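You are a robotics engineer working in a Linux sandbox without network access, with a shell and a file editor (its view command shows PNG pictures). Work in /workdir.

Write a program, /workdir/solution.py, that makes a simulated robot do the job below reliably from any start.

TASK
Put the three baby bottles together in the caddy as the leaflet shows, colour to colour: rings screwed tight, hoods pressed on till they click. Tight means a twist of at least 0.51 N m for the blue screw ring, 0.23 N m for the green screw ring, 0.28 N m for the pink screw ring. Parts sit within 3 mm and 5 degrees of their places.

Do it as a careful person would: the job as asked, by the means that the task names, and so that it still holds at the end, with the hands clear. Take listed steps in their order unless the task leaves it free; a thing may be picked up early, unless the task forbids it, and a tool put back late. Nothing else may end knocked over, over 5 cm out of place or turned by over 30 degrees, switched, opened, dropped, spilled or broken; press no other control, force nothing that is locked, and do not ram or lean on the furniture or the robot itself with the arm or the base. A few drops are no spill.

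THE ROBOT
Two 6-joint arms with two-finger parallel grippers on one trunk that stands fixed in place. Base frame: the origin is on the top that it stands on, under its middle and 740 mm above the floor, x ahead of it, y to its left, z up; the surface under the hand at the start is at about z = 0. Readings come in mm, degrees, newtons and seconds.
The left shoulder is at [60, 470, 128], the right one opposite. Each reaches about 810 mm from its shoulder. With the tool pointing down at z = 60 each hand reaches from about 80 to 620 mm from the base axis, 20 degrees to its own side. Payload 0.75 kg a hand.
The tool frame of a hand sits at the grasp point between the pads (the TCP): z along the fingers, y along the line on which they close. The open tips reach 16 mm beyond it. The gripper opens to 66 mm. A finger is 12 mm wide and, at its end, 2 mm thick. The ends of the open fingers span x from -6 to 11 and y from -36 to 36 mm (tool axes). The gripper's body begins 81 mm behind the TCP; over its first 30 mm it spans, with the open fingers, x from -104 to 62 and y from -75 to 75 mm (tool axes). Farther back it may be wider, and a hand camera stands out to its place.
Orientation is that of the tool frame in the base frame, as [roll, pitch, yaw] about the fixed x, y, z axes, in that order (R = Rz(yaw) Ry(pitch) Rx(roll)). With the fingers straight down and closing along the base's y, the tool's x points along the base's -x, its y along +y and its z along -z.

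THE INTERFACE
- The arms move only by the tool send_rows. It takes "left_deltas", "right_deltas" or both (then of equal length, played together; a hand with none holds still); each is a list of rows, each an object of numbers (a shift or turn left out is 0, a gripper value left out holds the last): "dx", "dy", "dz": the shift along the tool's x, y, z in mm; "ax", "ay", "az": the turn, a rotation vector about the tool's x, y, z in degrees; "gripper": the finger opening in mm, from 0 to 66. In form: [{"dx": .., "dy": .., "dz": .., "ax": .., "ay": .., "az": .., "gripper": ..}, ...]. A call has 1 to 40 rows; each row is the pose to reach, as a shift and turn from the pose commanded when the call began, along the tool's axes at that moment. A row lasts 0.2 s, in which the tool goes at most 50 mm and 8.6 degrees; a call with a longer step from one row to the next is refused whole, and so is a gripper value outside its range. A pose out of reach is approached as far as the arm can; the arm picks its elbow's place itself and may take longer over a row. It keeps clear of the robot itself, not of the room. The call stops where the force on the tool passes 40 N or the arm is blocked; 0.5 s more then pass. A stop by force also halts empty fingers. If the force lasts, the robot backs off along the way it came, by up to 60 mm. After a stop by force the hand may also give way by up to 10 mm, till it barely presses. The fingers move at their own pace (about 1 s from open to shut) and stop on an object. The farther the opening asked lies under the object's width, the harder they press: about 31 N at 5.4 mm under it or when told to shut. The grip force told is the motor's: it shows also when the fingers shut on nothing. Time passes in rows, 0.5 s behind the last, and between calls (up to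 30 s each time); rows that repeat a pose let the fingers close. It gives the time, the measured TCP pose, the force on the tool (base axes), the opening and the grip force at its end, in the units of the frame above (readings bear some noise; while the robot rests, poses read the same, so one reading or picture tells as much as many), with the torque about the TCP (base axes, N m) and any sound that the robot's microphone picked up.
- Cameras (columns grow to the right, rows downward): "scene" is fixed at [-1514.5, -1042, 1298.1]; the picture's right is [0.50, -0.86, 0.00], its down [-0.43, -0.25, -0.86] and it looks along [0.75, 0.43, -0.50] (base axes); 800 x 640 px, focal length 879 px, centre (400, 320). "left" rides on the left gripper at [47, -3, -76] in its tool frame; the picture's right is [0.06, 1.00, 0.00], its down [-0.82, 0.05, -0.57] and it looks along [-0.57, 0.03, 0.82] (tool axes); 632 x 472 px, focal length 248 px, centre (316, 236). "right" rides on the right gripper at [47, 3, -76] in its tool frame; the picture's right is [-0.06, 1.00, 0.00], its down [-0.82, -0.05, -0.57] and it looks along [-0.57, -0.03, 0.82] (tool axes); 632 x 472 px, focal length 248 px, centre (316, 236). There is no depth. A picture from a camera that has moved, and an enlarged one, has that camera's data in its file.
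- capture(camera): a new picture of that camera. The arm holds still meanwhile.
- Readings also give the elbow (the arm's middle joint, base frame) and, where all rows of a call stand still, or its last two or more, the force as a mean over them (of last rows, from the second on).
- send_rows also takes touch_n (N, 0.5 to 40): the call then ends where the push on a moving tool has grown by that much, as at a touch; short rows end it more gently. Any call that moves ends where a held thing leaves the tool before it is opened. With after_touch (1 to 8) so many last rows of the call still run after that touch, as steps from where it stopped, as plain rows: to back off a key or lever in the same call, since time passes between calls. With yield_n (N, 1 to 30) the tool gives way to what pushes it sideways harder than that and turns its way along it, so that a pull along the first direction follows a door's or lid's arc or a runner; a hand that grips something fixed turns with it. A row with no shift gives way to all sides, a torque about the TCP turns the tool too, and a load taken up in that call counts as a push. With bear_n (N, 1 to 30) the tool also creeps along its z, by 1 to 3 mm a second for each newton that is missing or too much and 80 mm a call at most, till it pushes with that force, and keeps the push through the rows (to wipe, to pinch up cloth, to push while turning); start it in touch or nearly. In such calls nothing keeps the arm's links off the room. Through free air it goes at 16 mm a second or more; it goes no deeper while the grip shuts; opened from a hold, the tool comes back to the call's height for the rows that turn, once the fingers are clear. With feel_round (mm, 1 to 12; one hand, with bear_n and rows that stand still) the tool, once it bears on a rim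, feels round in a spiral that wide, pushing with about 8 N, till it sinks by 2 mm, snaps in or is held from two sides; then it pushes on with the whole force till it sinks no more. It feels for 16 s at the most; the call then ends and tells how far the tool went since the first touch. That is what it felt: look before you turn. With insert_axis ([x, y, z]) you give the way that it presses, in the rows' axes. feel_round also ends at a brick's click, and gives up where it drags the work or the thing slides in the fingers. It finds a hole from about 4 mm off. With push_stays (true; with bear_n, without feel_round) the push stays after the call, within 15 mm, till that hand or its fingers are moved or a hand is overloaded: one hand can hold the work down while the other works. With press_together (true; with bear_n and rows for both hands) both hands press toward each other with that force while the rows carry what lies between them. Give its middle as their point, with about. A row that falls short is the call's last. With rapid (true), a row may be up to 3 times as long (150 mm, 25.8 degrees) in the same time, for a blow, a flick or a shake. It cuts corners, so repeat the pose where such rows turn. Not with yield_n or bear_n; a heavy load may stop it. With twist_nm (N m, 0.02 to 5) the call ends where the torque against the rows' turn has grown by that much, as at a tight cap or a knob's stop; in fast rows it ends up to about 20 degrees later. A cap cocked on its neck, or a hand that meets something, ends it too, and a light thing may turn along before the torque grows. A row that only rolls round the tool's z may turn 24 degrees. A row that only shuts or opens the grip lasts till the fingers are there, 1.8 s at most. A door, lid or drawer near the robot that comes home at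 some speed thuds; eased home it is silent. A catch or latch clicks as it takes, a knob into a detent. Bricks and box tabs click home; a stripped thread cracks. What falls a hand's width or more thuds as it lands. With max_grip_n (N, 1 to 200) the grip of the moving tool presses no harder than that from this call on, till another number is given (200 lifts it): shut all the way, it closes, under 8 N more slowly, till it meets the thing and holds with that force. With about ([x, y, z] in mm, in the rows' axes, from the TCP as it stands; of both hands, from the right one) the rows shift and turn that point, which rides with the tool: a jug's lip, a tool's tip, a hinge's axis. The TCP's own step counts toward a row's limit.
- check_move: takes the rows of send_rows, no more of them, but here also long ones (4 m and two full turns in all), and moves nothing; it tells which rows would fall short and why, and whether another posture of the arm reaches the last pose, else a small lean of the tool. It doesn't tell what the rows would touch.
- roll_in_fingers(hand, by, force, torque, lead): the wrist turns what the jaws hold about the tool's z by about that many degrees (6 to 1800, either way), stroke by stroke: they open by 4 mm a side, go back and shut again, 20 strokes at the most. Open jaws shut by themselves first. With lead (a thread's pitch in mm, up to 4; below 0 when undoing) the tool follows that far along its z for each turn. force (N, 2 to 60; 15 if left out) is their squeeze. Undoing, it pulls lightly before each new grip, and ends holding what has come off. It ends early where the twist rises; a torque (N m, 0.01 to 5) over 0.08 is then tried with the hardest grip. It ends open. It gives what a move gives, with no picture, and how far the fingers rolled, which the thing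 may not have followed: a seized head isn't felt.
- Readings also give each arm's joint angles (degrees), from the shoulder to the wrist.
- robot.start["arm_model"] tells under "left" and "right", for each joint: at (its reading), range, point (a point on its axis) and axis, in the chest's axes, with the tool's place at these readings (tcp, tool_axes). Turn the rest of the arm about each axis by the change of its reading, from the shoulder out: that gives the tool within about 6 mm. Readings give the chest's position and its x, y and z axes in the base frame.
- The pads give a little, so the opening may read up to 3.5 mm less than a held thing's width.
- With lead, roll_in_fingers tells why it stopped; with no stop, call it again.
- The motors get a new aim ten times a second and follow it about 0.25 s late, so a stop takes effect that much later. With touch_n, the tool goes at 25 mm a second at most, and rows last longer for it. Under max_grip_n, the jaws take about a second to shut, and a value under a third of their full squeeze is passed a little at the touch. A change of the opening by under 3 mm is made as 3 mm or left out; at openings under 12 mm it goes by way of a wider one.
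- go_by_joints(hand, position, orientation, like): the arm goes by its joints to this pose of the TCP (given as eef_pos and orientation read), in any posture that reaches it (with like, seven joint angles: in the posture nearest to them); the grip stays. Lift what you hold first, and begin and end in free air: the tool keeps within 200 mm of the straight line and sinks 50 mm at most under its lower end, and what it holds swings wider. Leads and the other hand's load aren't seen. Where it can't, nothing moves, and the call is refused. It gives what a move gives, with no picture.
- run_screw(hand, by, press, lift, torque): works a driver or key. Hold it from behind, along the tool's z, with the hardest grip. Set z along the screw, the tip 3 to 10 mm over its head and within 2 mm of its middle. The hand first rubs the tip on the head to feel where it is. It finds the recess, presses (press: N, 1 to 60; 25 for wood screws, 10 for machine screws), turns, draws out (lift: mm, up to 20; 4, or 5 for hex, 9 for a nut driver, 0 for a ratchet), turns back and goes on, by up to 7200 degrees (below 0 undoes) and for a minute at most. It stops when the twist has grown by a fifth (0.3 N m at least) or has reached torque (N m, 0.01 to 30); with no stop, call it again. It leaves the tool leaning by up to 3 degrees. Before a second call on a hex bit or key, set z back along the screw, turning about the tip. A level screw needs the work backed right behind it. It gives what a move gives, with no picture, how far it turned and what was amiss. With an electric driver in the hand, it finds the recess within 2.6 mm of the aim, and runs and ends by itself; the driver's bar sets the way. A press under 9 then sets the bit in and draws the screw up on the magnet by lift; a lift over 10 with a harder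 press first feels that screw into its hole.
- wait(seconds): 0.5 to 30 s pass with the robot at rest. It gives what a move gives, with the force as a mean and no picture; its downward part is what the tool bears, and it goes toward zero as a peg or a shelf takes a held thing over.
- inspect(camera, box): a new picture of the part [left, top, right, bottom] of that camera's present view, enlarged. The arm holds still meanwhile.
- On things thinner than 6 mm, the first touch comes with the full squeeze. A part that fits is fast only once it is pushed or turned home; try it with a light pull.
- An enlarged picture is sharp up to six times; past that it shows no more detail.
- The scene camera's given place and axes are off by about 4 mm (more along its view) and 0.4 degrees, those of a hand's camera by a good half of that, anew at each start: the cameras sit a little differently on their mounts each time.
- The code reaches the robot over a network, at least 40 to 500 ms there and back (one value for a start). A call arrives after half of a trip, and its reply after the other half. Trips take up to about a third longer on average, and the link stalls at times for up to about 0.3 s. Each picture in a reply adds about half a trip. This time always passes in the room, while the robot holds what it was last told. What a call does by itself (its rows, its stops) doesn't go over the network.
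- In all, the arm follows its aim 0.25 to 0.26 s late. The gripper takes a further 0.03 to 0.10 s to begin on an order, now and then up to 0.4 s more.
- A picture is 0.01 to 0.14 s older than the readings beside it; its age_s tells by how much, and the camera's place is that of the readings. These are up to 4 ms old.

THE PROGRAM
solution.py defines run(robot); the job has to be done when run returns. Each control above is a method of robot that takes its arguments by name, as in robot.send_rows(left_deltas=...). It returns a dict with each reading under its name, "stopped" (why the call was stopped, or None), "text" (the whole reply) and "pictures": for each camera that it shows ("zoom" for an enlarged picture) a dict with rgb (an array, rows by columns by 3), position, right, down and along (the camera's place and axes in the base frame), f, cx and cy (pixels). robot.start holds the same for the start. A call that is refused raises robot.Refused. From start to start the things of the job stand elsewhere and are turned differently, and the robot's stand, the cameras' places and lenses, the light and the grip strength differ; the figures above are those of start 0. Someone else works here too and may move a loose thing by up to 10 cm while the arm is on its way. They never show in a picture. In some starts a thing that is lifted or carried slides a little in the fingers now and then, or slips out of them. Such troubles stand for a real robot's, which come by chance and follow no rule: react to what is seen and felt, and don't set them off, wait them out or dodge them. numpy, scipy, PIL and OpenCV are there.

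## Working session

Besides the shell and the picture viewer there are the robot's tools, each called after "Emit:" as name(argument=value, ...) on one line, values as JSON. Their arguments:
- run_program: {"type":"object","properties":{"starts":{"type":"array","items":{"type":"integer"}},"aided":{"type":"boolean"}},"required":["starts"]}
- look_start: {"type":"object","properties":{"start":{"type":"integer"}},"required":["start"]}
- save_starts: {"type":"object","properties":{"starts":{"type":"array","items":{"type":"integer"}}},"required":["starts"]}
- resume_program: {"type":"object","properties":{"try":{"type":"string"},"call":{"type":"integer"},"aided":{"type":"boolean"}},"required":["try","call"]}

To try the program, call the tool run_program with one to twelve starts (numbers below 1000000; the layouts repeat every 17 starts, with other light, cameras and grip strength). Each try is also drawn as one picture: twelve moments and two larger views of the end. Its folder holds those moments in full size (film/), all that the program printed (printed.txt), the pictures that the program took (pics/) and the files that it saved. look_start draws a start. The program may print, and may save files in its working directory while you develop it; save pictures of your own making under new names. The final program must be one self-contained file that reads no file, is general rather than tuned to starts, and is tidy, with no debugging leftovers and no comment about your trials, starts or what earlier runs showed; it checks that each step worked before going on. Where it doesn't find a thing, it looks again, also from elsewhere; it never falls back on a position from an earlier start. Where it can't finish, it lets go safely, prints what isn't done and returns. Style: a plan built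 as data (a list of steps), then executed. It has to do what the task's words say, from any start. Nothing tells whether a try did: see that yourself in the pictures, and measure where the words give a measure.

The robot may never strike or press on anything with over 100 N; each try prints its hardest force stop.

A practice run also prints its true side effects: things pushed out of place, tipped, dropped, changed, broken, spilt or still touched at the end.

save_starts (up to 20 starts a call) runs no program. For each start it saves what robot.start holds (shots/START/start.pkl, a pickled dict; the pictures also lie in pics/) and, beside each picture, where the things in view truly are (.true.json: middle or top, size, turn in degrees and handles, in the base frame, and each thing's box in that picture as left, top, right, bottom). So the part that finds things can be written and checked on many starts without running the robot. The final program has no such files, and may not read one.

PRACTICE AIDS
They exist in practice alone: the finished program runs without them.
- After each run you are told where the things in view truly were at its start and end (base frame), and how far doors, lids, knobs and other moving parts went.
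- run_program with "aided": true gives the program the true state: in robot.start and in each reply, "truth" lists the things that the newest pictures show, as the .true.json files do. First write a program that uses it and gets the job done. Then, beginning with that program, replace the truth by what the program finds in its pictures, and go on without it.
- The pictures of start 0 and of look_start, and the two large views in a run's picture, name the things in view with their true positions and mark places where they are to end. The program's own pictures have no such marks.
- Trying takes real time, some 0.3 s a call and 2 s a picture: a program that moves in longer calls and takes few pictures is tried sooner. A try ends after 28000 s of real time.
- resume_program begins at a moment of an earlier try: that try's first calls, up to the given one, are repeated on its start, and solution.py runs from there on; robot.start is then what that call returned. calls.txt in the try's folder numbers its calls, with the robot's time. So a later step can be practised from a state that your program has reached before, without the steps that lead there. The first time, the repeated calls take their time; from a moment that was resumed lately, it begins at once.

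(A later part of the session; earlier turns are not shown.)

```bash
cd /workdir; cat src/c_room.py src/d_vision.py
```

```text
# ---------------------------------------------------------------- room to move

MAST_BALLS = np.array([(0, 0, 0, 52), (0, 0, 45, 48)]
                      + [(-0.33 * h, 0, 90 + h, 42) for h in range(0, 400, 50)], float)
ROOMY, CRAMPED = 20.0, 3.0      # free distances that leave nothing to wish, and that just do
LEAFLET_WIDTH, LEAFLET_HEIGHT, LEAFLET_SLOPE = 420.0, 265.0, 0.5


def box_distance(*beyond):
    """Signed distance to a box, from how far a point lies beyond each pair of its faces."""
    beyond = np.stack(np.broadcast_arrays(*beyond))
    return np.sqrt(np.sum(np.maximum(beyond, 0) ** 2, 0)) + np.minimum(beyond.max(0), 0)


class Room:
    """What is known to stand on the table, and ways for the arms between it."""

    def __init__(self, arms):
        self.arms = arms
        self.things = []
        self.floor = 127.0      # until the table has been seen, keep above all that may be on it
        self.leaflet = np.array([450.0, 0, 0]), heading(0)   # middle of its foot line, way into it
        self.random = np.random.default_rng(0)

    def other(self, arm):
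        return self.arms[self.arms[0] is arm]

    def standing(self, *but):
        return [t for t in self.things if t not in but and t not in [arm.load for arm in self.arms]]

    def clearance(self, arm, q, gap=OPEN, skip=(), partner=None, held=None):
        """Least free distance for each posture; below zero where it can't be taken."""
        q = np.atleast_2d(q)
        valid = ((q >= JOINT_LOW) & (q <= JOINT_HIGH)).all(1)
        out = np.full(len(q), -99.0)
        for part in np.array_split(np.flatnonzero(valid), valid.sum() // 200 + 1):
            if len(part):
                out[part] = self.free_distance(arm, q[part], gap, skip, partner, held)
        return out

    def free_distance(self, arm, q, gap, skip, partner, held):
        centres, radii = arm.balls(q, gap)
        p, R = arm.pose(q)
        if held:
            spots = held.at(np.linspace(0.15, 0.85, 3)[:, None] * held.height)
            centres = np.concatenate([p[:, None] + spots @ np.swapaxes(R, 1, 2), centres], 1)
            radii = np.r_[[held.radius + 2] * 3, radii]
        posts = np.array([post for t in self.standing(*skip) for post in t.posts()]
                         + [(*self.other(arm).shoulder[:2], 95, 170)])
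        hand = slice(None, -10)
        x, y, z = (centres[..., i, None] for i in range(3))
        free = [box_distance(np.hypot(x - posts[:, 0], y - posts[:, 1]) - posts[:, 2],
                             z - posts[:, 3]).min(2) - radii]
        low = np.arange(len(radii)) < len(radii) - len(BODY_BALLS) - 12    # fingers and load may go low
        free.append((centres[..., 2] - radii - self.floor + 12 * low)[:, hand])
        balls = MAST_BALLS if partner is None else np.vstack([MAST_BALLS, np.column_stack(partner)])
        free.append((norm(centres[:, :, None] - balls[:, :3]) - balls[:, 3]).min(2) - radii)
        free.append(box_distance(norm(centres[:, hand, :2] - arm.shoulder[:2]) - 62,
                                 centres[:, hand, 2] - 175) - radii[hand])
        knuckles = p[:, None] + [(0, -31, -41), (0, 31, -41)] @ np.swapaxes(R, 1, 2)
        free.append(0.6 * (norm(knuckles - [*arm.shoulder[:2], 33]) - 142))    # the robot shuns its foot
        foot, inward = self.leaflet
        depth, height = (centres - foot) @ inward, centres[..., 2]
        free.append(box_distance(
            (LEAFLET_SLOPE * height - depth) / np.hypot(1, LEAFLET_SLOPE), depth - 200,
            abs((centres - foot) @ np.cross(UP, inward)) - LEAFLET_WIDTH / 2,
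            height - LEAFLET_HEIGHT) - radii - 4)
        return np.concatenate(free, 1).min(1)

    def ease(self, arm, poses, **how):
        """For arrays of tool poses to be taken in turn: the least room, to things or joint limits."""
        least = ROOMY
        for p, R in poses:
            q = arm.solve(p, R).reshape(-1, 6)
            slack = np.minimum(q - JOINT_LOW, JOINT_HIGH - q) * [6, 3, 2, 2, 3, 2]
            room = np.minimum(self.clearance(arm, q, **how), slack.min(1))
            least = np.minimum(least, room.reshape(p.shape[:-1]))
        return least

    def routes(self, arm, goal, margin):
        """Ways from the present posture to the goal, as lists of postures, the shortest first."""
        other = self.other(arm)
        partner = other.balls(other.q, OPEN)
        free = lambda q: self.clearance(arm, np.clip(q, JOINT_LOW, JOINT_HIGH), arm.gap,
                                        partner=partner, held=arm.in_hand)
        ends = np.array([arm.q, goal])
        end_free = free(ends)
        weights = np.array([8, 7, 5, 3, 3, 1.5])

        def passable(a, b):
            q = np.linspace(a, b, int(norm((b - a) * weights) / 18) + 2)
            away = norm((q[:, None] - ends) * weights)
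            return (free(q) >= np.minimum((end_free - 3 + 0.15 * away).min(1), margin)).all()

        if passable(*ends):
            yield [goal]
        p, R = arm.pose(np.linspace(*ends, 7))
        raised = [arm.solve(p + h * UP, R) for h in (30, 70, 120, 180)]
        mix = self.random.random((400, 1))
        loose = ends[0] + mix * (ends[1] - ends[0]) + self.random.random((400, 1)) * (
            self.random.normal(size=(400, 6)) * [25, 15, 15, 20, 15, 20] - [8, 25, 0, 0, 0, 0])
        vias = np.clip(np.vstack(raised + [loose]), JOINT_LOW + 1, JOINT_HIGH - 1)
        vias = vias[free(vias) > margin + 5]
        legs = norm((vias[:, None] - ends) * weights)
        first = [i for i in np.argsort(legs[:, 0])[:70] if passable(ends[0], vias[i])]
        last = [i for i in np.argsort(legs[:, 1])[:70] if passable(vias[i], ends[1])]
        length = lambda i, j: legs[i, 0] + norm((vias[i] - vias[j]) * weights) + legs[j, 1]
        pairs = sorted(product(first, last), key=lambda pair: length(*pair))
        while pairs:        # ever more are passed over, to get to the long ways round in good time
            i, j = pairs[0]
            pairs = pairs[1 + (len(first) * len(last) - len(pairs)) // 40:]
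            if passable(vias[i], vias[j]):
                yield [vias[i], vias[j], goal]

    def travel(self, arm, goal):
        """Take the arm to a posture through free air."""
        arm.fall_in_step()
        for margin in (22, 18, 12):
            for route in islice(self.routes(arm, goal, margin), 4):
                if arm.allowed(route):
                    path = []
                    for a, b in zip([arm.q, *route], route):
                        path += arm.subdivide([a, b], 30 if arm.load else 40, 7.5) + [b]
                    return arm.follow(path[:-1])
        raise Trouble(f"no free way for the {arm.name} arm")


# ---------------------------------------------------------------- pictures

# A finger as the hand's camera sees it, from the upper corner of its tip on; y counts from the pad.
FINGER_OUTLINE = np.array([(8.2, 0.2, 16), (-2, 0, 15), (-25, 5.5, -56), (-60, 25, -70), (-60, 300, -70),
                           (20, 300, -37), (20, 20, -37)])


CUBE = np.vstack([np.eye(3), -np.eye(3)]) * 1.4


def on_table(spot):
    return (spot[..., 0] > 0) & (spot[..., 0] < 680) & (abs(spot[..., 1]) < 720)


def ramp(x, zero, one):
    return np.clip((x - zero) / (one - zero), 0, 1)


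class View:
    """What a hand's camera takes in at a posture."""

    def __init__(self, arm, q):
        self.arm, self.q, self.gap = arm, q, arm.gap
        self.focal, self.centre = arm.focal, arm.centre
        self.place()

    def place(self):
        self.tool = self.arm.pose(self.q)
        self.eye, self.axes = self.arm.camera(*self.tool)
        self.hidden = np.zeros(self.arm.pixels, np.float32)
        for side in (-1, 1):
            corners = (FINGER_OUTLINE + [0, self.gap / 2, 0]) * [1, side, 1]
            pixels = self.project(self.tool[0] + corners @ self.tool[1].T)
            cv2.fillPoly(self.hidden, [pixels.astype(np.int32)], 1)
        self.hidden = cv2.dilate(self.hidden, np.ones((7, 7)))
        self.hidden[[0, -1]] = self.hidden[:, [0, -1]] = 1

    def project(self, points):
        d = (points - self.eye) @ self.axes
        return self.centre + self.focal * d[..., :2] / np.maximum(d[..., 2:], 1)

    def rays(self, pixels):
        return unit(np.insert((pixels - self.centre) / self.focal, 2, 1, -1) @ self.axes.T)

    def ground(self, pixels, z=0.0):
        rays = self.rays(pixels)
        return self.eye + rays * (z - self.eye[2]) / np.minimum(rays[..., 2:], -1e-3)

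    @staticmethod
    def sample(image, pixels):
        at = (pixels - 0.5).astype(np.float32).reshape(len(pixels), -1, 2)
        values = cv2.remap(image, at, None, cv2.INTER_LINEAR, borderMode=cv2.BORDER_REPLICATE)
        return values.reshape(pixels.shape[:-1] + image.shape[2:])

    def contour(self, things, others=()):
        """The outline points that show: in space, in the picture, their normals and thing.

        Last comes the share of the outline that they are."""
        parts, whole = [], 0
        for index, thing in enumerate(things):
            points, outward = thing.outline(self.eye, 1.2 * norm(thing.middle - self.eye) / 200 + 0.6)
            rays, far = unit(points - self.eye), norm(points - self.eye)
            keep = np.ones(len(points), bool)
            for mate in things:
                if mate is not thing:
                    keep &= ~mate.hides(self.eye, unit(points + 2 * outward - self.eye))
            whole += keep.sum()
            for other in others:
                keep &= ~other.hides(self.eye, rays, far - 2)
            pixels = self.project(points)
            keep &= (rays @ self.axes[:, 2] > 0.3) & (abs(pixels - self.centre) < self.centre - 3).all(1)
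            tangent = unit(self.project(points + 0.1 * np.cross(outward, rays)) - pixels)
            normals = tangent[:, ::-1] * [-1, 1]
            normals *= np.sign(np.sum(normals * (self.project(points + 0.1 * outward) - pixels), 1))[:, None]
            parts.append([a[keep] for a in (points, pixels, normals, np.full(len(keep), index))])
        return *map(np.concatenate, zip(*parts)), max(whole, 1)

    def share_seen(self, things, others):
        _, pixels, _, _, whole = self.contour(things, others)
        return (self.sample(self.hidden, pixels) == 0).sum() / whole if len(pixels) else 0.0


class Picture(View):
    """A hand camera's picture, with maps of how much each pixel looks like each colour."""

    def __init__(self, arm, data):
        axes = np.array([data[key] for key in ("right", "down", "along")]).T
        R = turn(turn_of(axes)) @ arm.drawn_mount[1].T
        super().__init__(arm, arm.unchain(data["position"] - R @ arm.drawn_mount[0], R))
        self.tone = np.sqrt(cv2.GaussianBlur(np.asarray(data["rgb"], np.float32), (0, 0), 0.7))
        self.held = []      # what is in the fingers

    def tints(self):
        """Each pixel's colour relative to the table's, which undoes the light and the cast."""
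        r, g, b = np.moveaxis(np.log((self.tone ** 2 + 8) / (self.arm.wood + 8), dtype=np.float32), -1, 0)
        cool = 0.86 * (b - g) - 0.51 * (r - g)      # from the table's colour to white and on to blue
        rosy = 0.86 * (r - g) + 0.51 * (b - g)      # from green to pink
        return cool / self.arm.vividness, rosy / self.arm.vividness, (r + g) / 2

    def classify(self):
        cool, rosy, light = self.tints()
        lit = ramp(light + 0.5 * np.maximum(cool - 0.5, 0) + abs(rosy), -1.2, -0.8)
        self.maps = {
            "pink": lit * ramp(rosy, 0.12, 0.28) * ramp(cool + 0.3 * rosy, -0.05, 0.1),
            "green": lit * ramp(rosy, -0.1, -0.25) * ramp(cool + 0.3 * rosy, 0.5, 0.4),
            "blue": lit * ramp(cool - 0.2 * np.maximum(light, -0.3), 0.44, 0.56)
            * ramp(abs(rosy + 0.3 * cool - 0.15), 0.45, 0.3),
            "cream": ramp(abs(rosy + 0.05), 0.22, 0.14) * ramp(cool, 0.36, 0.26) * ramp(light, -2.6, -2),
            "wood": ramp(cool, 0.3, 0.2) * ramp(abs(rosy), 0.2, 0.12) * ramp(light, -0.9, -0.6),
            "light": light,
        }
        self.shades = {     # these rise by one or more from outside a part of that colour to inside
            "pink": 6 * np.clip(rosy, 0.04, 0.7) * lit,
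            "green": 6 * np.clip(-rosy, 0.02, 0.7) * lit,
            "blue": (3 * np.clip(cool, 0, 0.9) + self.maps["blue"]) * lit,
            "cream": 5 * np.minimum(cool, 0.4) + 2.5 * light - 10 * np.maximum(abs(rosy + 0.04) - 0.08, 0),
        }

    def steps(self, things, owner, pixels, normals, span):
        """How well the picture at each place looks like the edge of its thing, from -1 to 1."""
        out = np.zeros(pixels.shape[:-1])
        inner, outer = (pixels + side * span * normals[:, None] for side in (-1, 1))
        for index in set(owner):
            mine, thing = owner == index, things[index]
            tint = self.shades[thing.colour]
            out[mine] = np.clip(self.sample(tint, inner[mine]) - self.sample(tint, outer[mine]), -1, 1)
            if thing.kind == "teat" and thing.middle[2] > 45:   # its background may be paler or darker
                edge = ramp(self.contrast(pixels[mine], normals[mine], span), 0.3, 1.3)
                out[mine] = self.sample(self.maps["cream"], inner[mine]) * (edge + 0.3) - 0.3
        return out

    def contrast(self, pixels, normals, span):
        inner, outer = (self.sample(self.tone, pixels + side * span * normals[:, None]) for side in (-1, 1))
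        return norm(inner - outer)

    def fit(self, things, others=(), give=(10, 10, 1), sway=(0.2, 0.2, 0), frame=np.eye(3)):
        """Shift and turn things as one body until their outline lies on the picture's edges.

        give and sway are the likely shifts along and turns about the frame's axes."""
        pivot = things[0].middle
        basis = np.zeros((6, 6))
        basis[:3, :3], basis[3:, 3:] = frame * give, frame * sway
        x, swell = np.zeros(6), 0.0

        def slopes(points):
            moves = basis[:3].T[:, None] + np.cross(np.radians(basis[3:].T[:, None]), points - pivot)
            return np.moveaxis(self.project(points + 0.01 * moves) - self.project(points), 0, -1) / 0.01

        for stage, reach in enumerate((2.5, 0.7, 4, 3, 2, 2, 2)):
            moved = [t.moved(basis[:3] @ x, turn(basis[3:] @ x), pivot) for t in things]
            points, pixels, normals, owner, whole = self.contour(moved, others)
            if len(points) < 12:
                return Fit(self, moved, 0.0, 0.0)
            J = slopes(points)
            if stage < 2:       # slide the whole outline over the picture
                to_x = np.linalg.pinv(J.mean(0))
                wide = np.clip(reach * np.linalg.norm(J.mean(0), 2), 3, 70)
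                pitch = max(wide / 22, 1)
                shifts = np.mgrid[-wide:wide + 0.1:pitch, -wide:wide + 0.1:pitch].reshape(2, -1).T
                at = pixels[:, None] + shifts
                score = (np.maximum(self.steps(moved, owner, at, normals, 1 + pitch / 2), -0.3)
                         + 0.4 * ramp(self.contrast(at, normals, 0.5 + pitch / 2), 0.3, 1.5))
                clear = 1 - self.sample(self.hidden, at)
                score = np.sum(score * clear, 0) / (0.7 * clear.sum(0) + 0.3 * len(points))
                x = x + to_x @ shifts[np.argmax(score - 0.012 * norm(x + shifts @ to_x.T) ** 2)]
                continue
            along = np.arange(-reach - 0.5, reach + 0.6, 0.5)
            at = pixels[:, None] + along[:, None] * normals[:, None]
            step, edge = self.steps(moved, owner, at, normals, 2), self.contrast(at, normals, 0.75)
            best = np.argmax((edge * (0.25 + ramp(step, 0, 0.5)))[:, 1:-1], 1) + 1
            before, peak, after = (edge[np.arange(len(best)), best + k] for k in (-1, 0, 1))
            miss = along[best] + np.clip(0.25 * (after - before) / np.maximum(2 * peak - before - after, 1e-3), -0.5, 0.5)
            step = step[np.arange(len(best)), best]
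            clear = self.sample(self.hidden, at).max(1) < 0.5
            found = clear * (peak > 0.35) * (peak >= np.maximum(before, after)) * (0.3 + 0.7 * ramp(step, 0.1, 0.4))
            A = np.c_[np.sum(J * normals[..., None], 1), np.full(len(J), 0.4)]
            now, change = np.r_[x, swell], np.r_[np.zeros(6), swell]
            for _ in range(4):
                weight = found / (1 + ((miss - A @ change) / (0.3 * reach)) ** 2) * 100 / whole
                change = np.linalg.solve(A.T * weight @ A + np.eye(7), A.T * weight @ miss - np.r_[x, 0])
            x, swell = x + change[:6], change[6]
        agree = found * (abs(miss - A @ change) < 0.9 + 0.4 * self.focal / norm(points - self.eye))
        moved = [t.moved(basis[:3] @ x, turn(basis[3:] @ x), pivot) for t in things]
        return Fit(self, moved, agree.sum() / max(clear.sum(), 1), clear.sum() / whole)

    def blobs(self, colour, known):
        """The pixels of each patch of this colour on the table, apart from the known things."""
        tint = self.maps[colour]
        if colour == "cream":       # a teat is only a little paler than the wood around it
            tint = self.shades[colour]
            small = np.clip(20 * tint[::2, ::2] + 128, 0, 255).astype(np.uint8)
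            usual = cv2.resize(cv2.medianBlur(small, 41), tint.shape[::-1]).astype(np.float32)
            tint = tint - (usual - 128) / 20 - 0.2
        mask = ((tint > 0.5) & (self.hidden == 0)).astype(np.uint8)
        for thing in known:
            if thing.colour == colour and (thing.middle - self.eye) @ self.axes[:, 2] > 60:
                hull = cv2.convexHull(self.project(thing.outline(self.eye)[0]).astype(np.int32))
                cv2.polylines(cv2.fillConvexPoly(mask, hull, 0), [hull], True, 0, 5)
        count, labels, stats, centres = cv2.connectedComponentsWithStats(
            cv2.morphologyEx(mask, cv2.MORPH_CLOSE, np.ones((3, 3))))
        for label in np.flatnonzero(stats[1:, cv2.CC_STAT_AREA] >= 25) + 1:
            spot = self.ground(centres[label], 20)
            if on_table(spot) and norm(spot - self.eye) < 750:
                yield labels == label, centres[label] + 0.5

    def overlap(self, thing, patch):
        """Slide a thing over the table onto a patch; give it and how much the two overlap."""
        rows, columns = np.nonzero(patch)
        own = np.c_[columns, rows] + 0.5
        for _ in range(2):
            corners = self.project(thing.middle + np.hypot(thing.radius, thing.height / 2) * CUBE)
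            both = np.clip(np.vstack([corners, own]), 0, 2 * self.centre - 1)
            (left, top), (right, bottom) = both.min(0), both.max(0)
            pixels = np.mgrid[left:right:32j, top:bottom:32j].reshape(2, -1).T
            at = tuple(pixels.astype(int).T[::-1])
            model, real = thing.hides(self.eye, self.rays(pixels)) & (self.hidden[at] == 0), patch[at]
            if not model.any():
                return thing, 0.0
            ends = self.ground(np.array([pixels[model].mean(0), own.mean(0)]), thing.middle[2])
            thing = thing.moved(ends[1] - ends[0])
        return thing, (model & real).sum() / (model | real).sum()

    def sightings(self, colour, shapes, known=()):
        """Fits of the parts that lie free on the table in one of the shapes (kind, tilt, yaw)."""
        for patch, centre in self.blobs(colour, known):
            guesses = []
            for kind, tilt, yaw in shapes:
                height = resting(kind, colour, UP, tilt).middle[2]
                guesses.append(self.overlap(resting(kind, colour, self.ground(centre, height), tilt, yaw), patch))
            guesses.sort(key=lambda guess: -guess[1])
            fits = []
            for thing, overlap in guesses[:5]:
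                if overlap > max(0.75 * guesses[0][1], 0.2 if colour == "cream" else 0.5):
                    fit = self.fit([thing], known, give=(5, 5, 4), sway=(0.2, 0.2, 12))
                    fit.worth = fit.seen * (fit.support - 0.4) * (0.8 if colour == "cream" else overlap)
                    if fit.seen > 0.55 and fit.support > 0.55 and self.plausible(fit.thing):
                        fits.append(fit)
            if fits:
                yield max(fits, key=lambda fit: fit.worth)

    def plausible(self, thing):
        """Whether it has wood around it, unlike a drawing, and a teat no colour in it."""
        _, pixels, normals, _, _ = self.contour([thing])
        if thing.kind == "teat" and any(
                self.sample(self.maps[c], pixels - 2 * normals).mean() > 0.15 for c in COLOURS):
            return False
        return thing.kind == "cup" or self.sample(self.maps["wood"], pixels + 6 * normals).mean() > 0.4


class Fit:
    """Things as a picture shows them: the share of their outline in view, and of that confirmed."""

    def __init__(self, picture, things, support, seen):
        self.picture, self.things, self.thing = picture, things, things[0]
        self.support, self.seen = support, seen
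        self.good = support > 0.45 and seen > 0.2
```

```bash
cd /workdir; cat src/e_survey.py src/g_plan.py
```

```text
# ---------------------------------------------------------------- the survey of the table

# Seen from the arm's foot: bearing toward the middle, distance, height, the tool's yaw and lean.
VIEWS = [(70, 290, 270, 0, -14), (68, 330, 330, 0, 15), (62, 400, 340, 70, 0), (50, 330, 380, -70, 14),
         (35, 450, 340, 20, 15), (25, 420, 290, 140, 12), (0, 380, 350, -10, 22), (-5, 280, 270, 0, -14)]
# Likely errors: the joints' offsets, the stand's shift and turn, the camera's shift and turn.
ARM_DOUBT = np.array([0.9, 0.6, 0.6, 2.5, 1.5, 2.5, 3, 3, 1.5, 0.25, 0.25, 0.1, 2.5, 2, 3, 0.3, 0.3, 0.3])


def view_posture(arm, view):
    bearing, distance, height, yaw, lean = view
    return arm.unchain(arm.shoulder * [1, 1, 0] + distance * heading(arm.side * bearing) + height * UP,
                       pointing(arm.side * (bearing + yaw), lean))


def learn_colours(arm, pictures):
    """Note how this arm's camera shows the table and white things."""
    pixels = np.mgrid[4:arm.pixels[1]:8, 4:160:8].reshape(2, -1).T
    at = tuple(pixels.T[::-1])
    arm.wood = np.median(np.vstack([p.tone[at][abs(p.ground(pixels)[:, 0] - 285) < 165] for p in pictures]), 0) ** 2
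    cool, rosy, light = np.concatenate([np.array(p.tints())[:, p.hidden == 0] for p in pictures], 1)
    white = (cool > 0.2) & (abs(rosy) < 0.15) & (light > -0.4)
    arm.vividness *= np.clip(np.median((cool - 0.2 * light)[white]) / 0.36, 0.7, 1.4)


def finger_tips(pictures):
    """The pixels of the open fingers' upper corners, from what is dark in all the pictures."""
    light = np.median([p.maps["light"] for p in pictures], 0)
    first = pictures[0]
    for side in (-1, 1):
        corner = (FINGER_OUTLINE[0] + [0, first.gap / 2, 0]) * [1, side, 1]
        start = first.project(first.tool[0] + first.tool[1] @ corner)
        pixels = start + np.moveaxis(np.mgrid[-25:25:0.25, -25:25:0.25], 0, -1)
        dark = (first.sample(light, pixels) < -0.7).astype(np.uint8)
        pixels = pixels[cv2.morphologyEx(dark, cv2.MORPH_OPEN, np.ones((5, 5))) > 0]
        if len(pixels):
            yield corner, pixels[np.argmin(pixels @ [side, 1])]


def calibrate(arms, pictures, things, matches):
    """Adjust the arms' errors and the things' places until all pictures agree.

    A match is a thing with the fit that a picture gave for it."""
    tips = [list(finger_tips([p for p in pictures if p.arm is arm])) for arm in arms]
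    shot = np.array([pictures.index(fit.picture) for _, fit in matches])
    which = np.array([things.index(thing) for thing, _ in matches])
    seen = np.array([unit(fit.thing.middle - fit.picture.eye) @ fit.picture.axes for _, fit in matches])
    trust = np.array([fit.seen ** 3 * fit.support for _, fit in matches])[:, None]
    owner = np.array([arms.index(p.arm) for p in pictures])
    postures = np.array([p.q for p in pictures])
    middles = np.array([t.middle for t in things])
    cups = [i for i, t in enumerate(things) if t.kind == "cup"]
    sizes = np.cumsum([2 * len(ARM_DOUBT), 2 * len(things)])

    def apply(x):
        errors, shifts, wobble = np.split(x, sizes)
        for arm, error in zip(arms, errors.reshape(2, -1) * ARM_DOUBT):
            arm.offset, move, lean, shift, twist = np.split(error, [6, 9, 12, 15])
            arm.stand = arm.shoulder + move, turn(lean)
            arm.mount = arm.drawn_mount[0] + shift, turn(twist) @ arm.drawn_mount[1]
        return 100 * np.insert(shifts.reshape(-1, 2), 2, 0, 1), 0.08 * wobble.reshape(-1, 6)

    def misses(x, blur):
        shifts, wobble = apply(x)
        eyes, axes, out = np.zeros((len(pictures), 3)), np.zeros((len(pictures), 3, 3)), [x]
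        for index, arm in enumerate(arms):
            mine = owner == index
            eyes[mine], axes[mine] = arm.camera(*arm.pose(postures[mine] + wobble[mine]))
            camera = pictures[np.argmax(mine)]
            for corner, pixel in tips[index]:
                d = (corner - arm.mount[0]) @ arm.mount[1]
                out.append(camera.centre + camera.focal * d[:2] / d[2] - pixel)
        places = middles + shifts
        miss = trust * (np.einsum("ij,ijk->ik", unit(places[which] - eyes[shot]), axes[shot]) - seen) / blur
        size = norm(miss)[:, None] + 1e-9
        out.append((miss / size * 2 * np.sqrt(np.log1p(size ** 2 / 4))).ravel())
        blue, green, pink = places[cups]
        out += [2 * (blue + pink - 2 * green), [2 * (norm(pink - blue) - 2 * CUP_PITCH)]]
        return np.concatenate(out)

    x = np.zeros(sizes[-1] + 6 * len(pictures))
    for blur in (0.04, 0.008, 0.002):
        x = least_squares(misses, x, args=(blur,), max_nfev=10).x
    for thing, shift in zip(things, apply(x)[0]):
        thing.base = thing.base + shift
    for picture in pictures:
        picture.place()


def densest(fits, radius):
    """The sightings that lie together with the greatest worth."""
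    groups = [[f for f in fits if norm(f.thing.base - centre.thing.base) < radius] for centre in fits]
    return max(groups, key=lambda group: sum(f.worth for f in group), default=[])


def mean_thing(fits):
    weights = [f.worth / norm(f.thing.base - f.picture.eye) ** 2 for f in fits]
    spot = np.average([f.thing.base for f in fits], 0, weights)
    kind, colour = fits[0].thing.kind, fits[0].thing.colour
    return Thing(kind, colour, [*spot[:2], PLATE_TOP * (kind == "cup")])


def find_coloured(pictures):
    """The cups, bottles, rings and hoods, with the sightings that back them."""
    things, matches, kinds = [], [], ("cup", "bottle", "ring", "hood")
    for colour in COLOURS:
        fits = [fit for p in pictures for fit in p.sightings(colour, [(kind, 0, 0) for kind in kinds])]
        for kind in kinds:
            group = densest([f for f in fits if f.thing.kind == kind], 60)
            if group:
                things.append(mean_thing(group))
                matches += [(things[-1], fit) for fit in group]
    worth = lambda thing: sum(fit.worth for t, fit in matches if t is thing)
    cups = sorted((t for t in things if t.kind == "cup"), key=worth)
    if len(cups) < 2:
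        raise Trouble("the caddy is not in sight")
    (i, a), (j, b) = ((COLOURS.index(t.colour), t) for t in cups[-2:])
    third = Thing("cup", COLOURS[3 - i - j], a.base + (b.base - a.base) * (3 - 2 * i - j) / (j - i))
    cups = sorted([a, b, third], key=lambda t: COLOURS.index(t.colour))
    things = cups + [t for t in things if t.kind != "cup"]
    return things, [(thing, fit) for thing, fit in matches if thing in things]


def find_teats(pictures, others, count):
    fits, teats = [fit for p in pictures for fit in p.sightings("cream", [("teat", 0, 0)])], []
    while len(teats) < count:
        fits = [f for f in fits if all(norm((f.thing.base - t.base)[:2]) > 45 for t in others + teats)]
        if not fits:
            break
        teats.append(mean_thing(densest(fits, 15)))
    return teats


def find_leaflet(pictures):
    """The leaflet's foot: a line with wood before and beside it, and none seen behind it."""
    spots = np.insert(np.moveaxis(np.mgrid[340:700:5, -600:600:5], 0, -1), 2, 0, -1)
    wood = np.zeros(spots.shape[:2], np.float32)
    for picture in pictures:
        pixels = picture.project(spots)
        vote = np.where(picture.sample(picture.maps["wood"], pixels) > 0.5, 1.0, -0.2)
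        wood += vote * (picture.sample(picture.hidden, pixels) == 0)
    wood = np.sign(wood)
    cells = np.insert(np.moveaxis(np.mgrid[-110:111:5, -270:271:5], 0, -1), 2, 0, -1)
    options = []
    for yaw in range(-20, 21):
        depth, aside = cells @ heading(yaw), abs(cells @ heading(yaw + 90)) - LEAFLET_WIDTH / 2
        pattern = np.where((depth > 0) & (aside < 0), -1.0, 1.0) * ((abs(depth) < 40) & (aside < 45))
        score = cv2.filter2D(wood, -1, pattern, borderType=cv2.BORDER_CONSTANT)[:54]
        options.append((score.max(), yaw, np.unravel_index(score.argmax(), score.shape)))
    _, yaw, cell = max(options)
    return spots[cell].astype(float), heading(yaw)


def survey(room, pictures):
    """Calibrate the arms and note where everything stands."""
    for arm in room.arms:
        learn_colours(arm, [p for p in pictures if p.arm is arm])
    for picture in pictures:
        picture.classify()
    things, matches = find_coloured(pictures)
    calibrate(room.arms, pictures, things, matches)
    things += find_teats(pictures, things, 3)
    fits = [(thing, picture.fit([thing], [t for t in things if t is not thing], give=(3, 3, 3)))
            for picture in pictures for thing in things if norm(thing.base - picture.eye) < 750]
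    calibrate(room.arms, pictures, things, [(t, f) for t, f in fits if f.seen > 0.55 and f.support > 0.55])
    room.things, room.leaflet, room.floor = things, find_leaflet(pictures), 0.0


# ---------------------------------------------------------------- the plan

PLAN = ([("look_around",)]
        + [("put", "bottle", colour) for colour in COLOURS]
        + [("put", "teat", colour) for colour in COLOURS]
        + [(action, "ring", colour) for colour in COLOURS for action in ("put", "tighten")]
        + [(action, "hood", colour) for colour in COLOURS for action in ("put", "press")])
ATTEMPTS = 8


def carry_out(job, action, *arguments):
    """Try a step until it has worked; after each failure the hand is got clear and empty."""
    troubles = Trouble, ValueError, job.robot.Refused
    for job.planner.setbacks in range(ATTEMPTS):
        try:
            getattr(job, action)(*arguments)
            return True
        except troubles as trouble:
            print(f"{' '.join((action, *arguments))}: {trouble}")
        for _ in range(3):
            with suppress(*troubles):
                job.recover()
                break
    return False


def run(robot):
    job, steps = Job(robot), list(PLAN)
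    while steps and carry_out(job, *steps[0]):
        steps.pop(0)
    for arm in (job.busy, job.room.other(job.busy)):
        with suppress(Trouble, robot.Refused):
            job.park(arm)
    print("not done: " + ", ".join(map(" ".join, steps)) if steps else "all three bottles are put together")
```

```bash
cd /workdir; sed -n 1,330p src/f_job.py
```

```text
# ---------------------------------------------------------------- grasps

PINCH = np.array([2.5, 0.0, 8.0])       # the middle of the pads, in the tool frame
TIPS = np.array([3.0, 0.0, 16.0])
YAWS = np.arange(0.0, 360, 10)
LEANS = range(-40, 51, 10)
BACK = 65.0                             # how far from a part the hand stops to look at it

Handling = namedtuple("Handling", [
    "pinch",        # the height at which the part is pinched
    "squeeze",      # how hard (N)
    "gaps",         # the openings which show that it is held
    "soft",         # the opening under which it is dented
    "lean",         # the handiest lean of the fingers
    "seat",         # its height above the bottle's foot when it is in place
    "entry",        # how far above that place the fit gets close
    "drop",         # how far above that place it is let go
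    "righting"])    # a tilt from which it falls upright
HANDLING = {
    "bottle": Handling(68, 200, (44, 53), 40, 20, 0, 24, 0, 8),
    "teat": Handling(18.5, 12, (13, 23), 25, 10, 103, 3, 0, 25),
    "ring": Handling(14, 200, (39, 51), 38, 0, 101, 8, 0, 40),
    "hood": Handling(14, 200, (37, 53), 49.3, 10, 99, 12, 7, 20),
}
THREAD_LEAD, THREAD_DEPTH = 4.0, 6.0
# The arm and lean that turn a ring, a stroke's first and last yaw, and the final twist's yaw and way.
Screwing = namedtuple("Screwing", "arm lean first last yaw way")
CUP_PLAY = 11.0                         # how far a bottle leans before it jams in its cup


def grasp(thing, yaw, lean):
    """The tool pose that pinches a part; yaw and lean count from the part's axis."""
    R = swing(UP, thing.axis) @ pointing(yaw, lean)
    return thing.at(HANDLING[thing.kind].pinch) - R @ PINCH, R


def in_tool(thing, p, R):
    return thing.moved(-R.T @ p, R.T)


def backed(p, R, distance):
    return p - distance * R[..., 2], R


def poking(thing, yaw, lean, height):
    """The tool pose with the shut fingers' tips at a height over a part."""
    R = pointing(yaw, lean)
    return thing.at(thing.height + height) - R @ TIPS, R


def wrenched(pose, ring, way, tilt, twist):
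    """A pose on a ring, twisted clockwise and tilted toward way, the bottle following as it can."""
    grip, axis, leaning = ring.at(HANDLING["ring"].pinch), np.cross(UP, way), min(tilt, CUP_PLAY)
    to = grip + (grip[2] - PLATE_TOP) * (turn(leaning * axis) @ UP - UP) + 0.23 * leaning * UP
    R = turn(tilt * axis) @ spin(2, -np.asarray(twist, float))
    return to + (R @ (pose[0] - grip)[..., None])[..., 0], R @ pose[1]


def ring_grasp(ring, yaw, lean):
    """Leaning fingers go down to the ring's flange, or their corners would slip off its edge."""
    p, R = grasp(ring, yaw, lean)
    return p - 6 * (abs(lean) > 10) * UP, R


def sweep(first, last):
    return np.linspace(first, last, int(abs(last - first) / 7) + 2)


def jamming_tilt(ring):
    return CUP_PLAY + 8 * TIGHT_NM[ring.colour]


def level_jaws(ease, R):
    """Rule out the poses in which the fingers close upward or downward."""
    return np.where(abs(R[..., 2, 1]) < 0.2, ease - 20 * abs(R[..., 2, 1]), -99)


def place_poses(goal, under, in_hand, yaw, lean):
    """Tool poses that hold a part at its goal, and over it."""
    R = grasp(goal, yaw, lean)[1] @ swing(in_hand.axis, pointing(0, lean).T @ UP)
    p = goal.base - R @ in_hand.base
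    rise = max([t.at(t.height)[2] - goal.base[2] for t in under] + [0]) + 20
    return (p, R), (p + rise * UP, R)


class Planner:
    """Chooses hands, grasps and places by the room that they leave."""

    def __init__(self, room):
        self.room = room
        self.setbacks = 0

    def whim(self, *shape):
        """Chance bonuses which see to it that a step that failed is not tried in just the same way."""
        return 3 * self.setbacks * self.room.random.random(shape)

    def pick_ease(self, arm, thing, lean):
        p, R = grasp(thing, YAWS, lean)
        return level_jaws(self.room.ease(arm, [backed(p, R, BACK), (p + 35 * UP, R), (p, R)], skip=[thing]), R)

    def place_ease(self, arm, thing, goal, under, lean, in_hand=None):
        in_hand = in_hand or in_tool(goal, *grasp(goal, 0, lean))
        down, over = place_poses(goal, under, in_hand, YAWS, lean)
        ease = np.minimum(self.room.ease(arm, [over], skip=[thing, *under], held=in_hand),
                          self.room.ease(arm, [down, backed(*down, 45)], skip=[thing, *under]))
        return level_jaws(ease, down[1])

    def best_yaw(self, arm, ease, poses):
        """Of the yaws with the most room, one that the arm gets to without much turning."""
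        way = norm(arm.solve(*poses) - arm.q)
        around = np.minimum(np.roll(ease, 1), np.roll(ease, -1)).clip(0)
        best = np.argmax(ease + 0.2 * around - 0.02 * way + self.whim(len(YAWS)) - 99 * (ease < CRAMPED))
        if ease[best] < CRAMPED:
            raise Trouble(f"the {arm.name} hand has no room there")
        return YAWS[best]

    def grasps(self, thing):
        """The arms and leans that can pick a part up, and how much room each has."""
        leans = LEANS if thing.tilt < 20 else range(-170, 180, 10)
        options = [(arm, lean, self.pick_ease(arm, thing, lean).max())
                   for arm in self.room.arms for lean in leans]
        return [option for option in options if option[2] > CRAMPED]

    def carry(self, thing, grasps, goal, under=()):
        """The arm and lean with the most room at both ends, or None."""
        options = []
        for arm, lean, start in grasps:
            end = self.place_ease(arm, thing, goal, under, lean).max()
            if end > CRAMPED and (lean in LEANS or not under):
                reach = max(norm(t.base - arm.shoulder) for t in (thing, goal))
                odd = abs(lean - HANDLING[thing.kind].lean) if thing.tilt < 20 else 0
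                room = min(start, end) + 0.3 * (start + end)
                options.append((room - 0.01 * reach - 0.25 * odd + self.whim(), (arm, lean)))
        return max(options, key=lambda option: option[0])[1] if options else None

    def free_spots(self, thing, *near):
        """Empty spots of the table, spread out, and first those on the way between the points."""
        spots = np.insert(np.mgrid[150:480:30, -540:541:30].reshape(2, -1).T, 2, 0, 1).astype(float)
        free = np.min([norm((spots - t.middle)[:, :2]) - t.radius for t in self.room.standing(thing)], 0)
        cost = sum(norm(spots - point) for point in near) - 4 * free.clip(0, 110)
        chosen = []
        for i in np.argsort(cost):
            if free[i] > 60 and all(norm(spots[i] - spot) > 45 for spot in chosen):
                chosen.append(spots[i])
        return chosen[:25]

    def relay(self, thing, grasps, goal, under):
        """Where to put a part down on the way: nearer its goal, upright, or better turned to be righted."""
        spots = self.free_spots(thing, thing.middle, goal.base)
        tilts = [0] if thing.tilt < 20 else [0, HANDLING[thing.kind].righting, RESTS[thing.kind][1]]
        for tilt in tilts:
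            for spot in spots:
                inward = self.room.arms[int(spot[1] < 0)].shoulder - spot
                yaw = np.degrees(np.arctan2(inward[1], inward[0]))
                for yaw in yaw + np.array([0, 60, -60, 180] if tilt else [0]):
                    stand = resting(thing.kind, thing.colour, spot, tilt, yaw)
                    carry = self.carry(thing, grasps, stand)
                    if carry and (thing.tilt > 20 or self.carry(thing, self.grasps(stand), goal, under)):
                        return stand, carry
        raise Trouble(f"no hand can take the {thing} to its place")

    def peeking(self, arm, goal, under, p, R):
        """A posture near that pose from which the camera sees past the load onto its goal."""
        mouth = Thing("ring", goal.colour, goal.at(-8 if len(under) > 1 else 8))
        shifts = np.mgrid[-40:61:20, -60:61:30, 4:55:25].reshape(3, -1).T
        ahead = unit(np.cross(R[:, 1], UP))
        spots = p + shifts @ [ahead, np.cross(UP, ahead), UP]
        Rs = np.broadcast_to(R, (len(spots), 3, 3))
        ease = self.room.ease(arm, [(spots, Rs), ((spots + p) / 2, Rs)], skip=under, held=arm.in_hand)
        cost = 0.0025 * norm(shifts) + 0.03 * np.maximum(12 - ease, 0)
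        best, score = p, -np.inf
        for i in np.argsort(cost):
            if ease[i] > CRAMPED and 0.8 - cost[i] > score:
                others = self.room.standing(*under) + [arm.in_hand.moved(spots[i], R)]
                view = View(arm, arm.solve(spots[i], R))
                seen = 0.5 * min(view.share_seen(under, others), 0.8) + 0.4 * view.share_seen([mouth], others)
                if seen - cost[i] > score:
                    best, score = spots[i], seen - cost[i]
        return arm.solve(best, R)

    def viewpoint(self, handiest, point, distance, leans, unlike=()):
        """An arm and a near posture to look at a point, from another side than the given places."""
        R = pointing(YAWS[:, None], np.array(leans))
        for arm in (handiest, self.room.other(handiest)):
            p = point - R @ (arm.mount[0] + distance * arm.mount[1][:, 2])
            q, ease = arm.solve(p, R), self.room.ease(arm, [(p, R)])
            eyes = unit((p + R @ arm.mount[0] - point)[..., :2])
            alike = sum(np.maximum(80 - angle_between(eyes, unit((eye - point)[:2])), 0) for eye in unlike)
            worth = ease - 0.1 * norm(q - arm.q) - 0.5 * alike + self.whim(*ease.shape)
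            if ease.max() > CRAMPED:
                return arm, q[ease > CRAMPED][np.argmax(worth[ease > CRAMPED])]
        raise Trouble("there is no place to look from")

    def pressing(self, stack):
        """The arm, yaw and lean with which to press on a stack."""
        poses = lambda lean: [poking(stack[-1], YAWS, lean, height) for height in (0, 40)]
        options = [(arm, lean, self.room.ease(arm, poses(lean), skip=stack))
                   for arm, lean in product(self.room.arms, LEANS)]
        arm, lean, ease = max(options, key=lambda option: option[2].max() - 0.2 * abs(option[1])
                              - 0.03 * norm(stack[0].base - option[0].shoulder))
        return arm, self.best_yaw(arm, ease, poses(lean)[1]), lean

    def screwing(self, stack, ways):
        """How to screw the top of a stack down, given the ways in which its bottle may be tilted."""
        ring, options = stack[-1], []
        for arm, lean in product(self.room.arms, LEANS):
            pose = ring_grasp(ring, YAWS, lean)
            free = self.room.ease(arm, [pose, backed(*pose, BACK)], skip=stack)
            for way in ways:
                tilted = wrenched(pose, ring, way, jamming_tilt(ring), 0)
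                ease = np.minimum(free, self.room.ease(arm, [tilted], gap=38, skip=stack) + 2)
                ease = np.min([np.roll(ease, k) for k in range(3)], 0)
                worth = np.minimum(ease, 8) - 20 * abs(heading(YAWS - 10) @ way)   # jaws along the way
                best = np.argmax(worth - 99 * (ease < 0))
                if ease[best] > 0:
                    after, before = (np.argmin(np.roll(free, -best)[order] > CRAMPED)
                                     for order in (slice(None), slice(None, None, -1)))
                    stroke = YAWS[best] + 10 * np.arange(max(after - 1, 0), -max(before, 3) - 1, -1)
                    reach = norm(tilted[0][best] - HAND * tilted[1][best, :, 2] - arm.shoulder)
                    score = worth[best] + min(len(stroke), 18) / 3 - 0.3 * abs(lean) - max(reach - 560, 0) / 10
                    options.append((score + self.whim(), Screwing(arm, lean, stroke[0], stroke[-1], YAWS[best], way)))
        if not options:
            raise Trouble(f"no hand has room to turn the {ring}")
        return max(options, key=lambda option: option[0])[1]


# ---------------------------------------------------------------- the job

class Job:
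    def __init__(self, robot):
        self.robot = robot
        self.arms = [Arm(robot, "left"), Arm(robot, "right")]
        self.room = Room(self.arms)
        self.planner = Planner(self.room)
        self.stacks = {}        # for each colour its cup and what stands in it, from the bottom up
        self.busy = self.arms[0]
        self.overviews = []

    def loose(self):
        return self.room.standing(*sum(self.stacks.values(), []))

    def park(self, arm):
        posture = view_posture(arm, VIEWS[-1])
        if norm(arm.q - posture) > 5:
            self.busy = arm
            self.room.travel(arm, posture)

    def go(self, arm, posture):
        self.park(self.room.other(arm))
        self.busy = arm
        self.room.travel(arm, posture)

    # -- looking

    def capture(self, arm):
        return Picture(arm, self.robot.capture(camera=arm.name)["pictures"][arm.name])

    def look_around(self):
        """Survey the table; each further attempt adds pictures from other places."""
        change = len(self.overviews) / (2 * len(VIEWS)) * np.array([-7, -15, 10, 20, 0])
        for arm in sorted(self.arms, key=lambda arm: -arm.q[0]):
            for view in VIEWS:
                with suppress(Trouble):
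                    self.go(arm, view_posture(arm, view + change))
                self.overviews.append(self.capture(arm))
        survey(self.room, self.overviews)
        self.stacks = {t.colour: [t] for t in self.room.things if t.kind == "cup"}
        if len(self.room.things) < len(SECTIONS) * len(COLOURS):
            raise Trouble("not all of the parts are in sight")
        self.overviews.clear()

    def look(self, arm):
        """Take a picture, and note any loose part in it that is no longer where it was."""
        picture = self.capture(arm)
        picture.classify()
        picture.held = [arm.in_hand.moved(*picture.tool)] if arm.load else []
        self.notice_caddy(picture)
        for thing in self.loose():
            others = self.room.standing(thing) + picture.held
            if not thing.lost and norm(thing.middle - picture.eye) < 350 and picture.share_seen([thing], others) > 0.8:
                thing.lost = picture.fit([thing], others, give=(4, 4, 3)).support < 0.35
            if thing.lost:
                self.notice(picture, thing, others)
        return picture

    def notice_caddy(self, picture):
        """Look for the caddy, with all that stands in it, around its last place."""
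        things = sum(self.stacks.values(), [])
        if any(thing.lost for thing in things):
            fits = [picture.fit([t.moved([x, y, 0]) for t in things], self.loose() + picture.held,
                                give=(10, 10, 0.5), sway=(0.2, 0.2, 5))
                    for x, y in product(range(-105, 106, 35), repeat=2) if np.hypot(x, y) < 120]
            best = max(fits, key=lambda fit: fit.support * (fit.seen > 0.5))
            if best.support > 0.55 and best.seen > 0.5:
                for stack in self.stacks.values():
                    self.shift(stack, best.things[things.index(stack[0])])

    def notice(self, picture, thing, others):
        """Look for a lost part in a picture: on the table, or askew on what it was over."""
        shapes = [(thing.kind, tilt, yaw) for tilt in RESTS[thing.kind]
                  for yaw in (range(0, 360, 20) if tilt % 180 else [0])]
        fits = list(picture.sightings(thing.colour, shapes, others))
        for fit in fits:
            tilt = min(RESTS[thing.kind], key=lambda tilt: abs(tilt - fit.thing.tilt))
            yaw = np.degrees(np.arctan2(fit.thing.axis[1], fit.thing.axis[0]))
            fit.thing = resting(thing.kind, thing.colour, fit.thing.middle, tilt, yaw)
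        for stack in self.stacks.values():
            if norm((stack[0].base - thing.middle)[:2]) < 35 and thing.base[2] > 5:
                seat = self.seat(thing, stack)
                fits += [picture.fit([seat.moved(0, turn(tilt * heading(yaw)), seat.base)], others, (3, 3, 5), (8, 8, 0))
                         for tilt in (12, 30, 50) for yaw in range(0, 360, 45)]
        fits = [fit for fit in fits if fit.support > 0.65 and fit.seen > 0.5]
        if fits:
            thing.put(max(fits, key=lambda fit: fit.support - norm(fit.thing.base - thing.base) / 2000).thing)

    def search(self, thing):
        """Look for a lost part: first around its last place, then over the whole table."""
        arms, eyes = sorted(self.arms, key=lambda arm: norm(arm.pose()[0] - thing.base)), []
        for arm in arms:
            for distance in (270, 340):
                with suppress(Trouble):
                    point = np.r_[thing.middle[:2], 40]
                    self.go(*self.planner.viewpoint(arm, point, distance, (-10, 0, 10), eyes))
                    eyes.append(self.look(self.busy).eye)
                if not thing.lost:
                    return
        for arm in arms:
            for view in VIEWS:
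```

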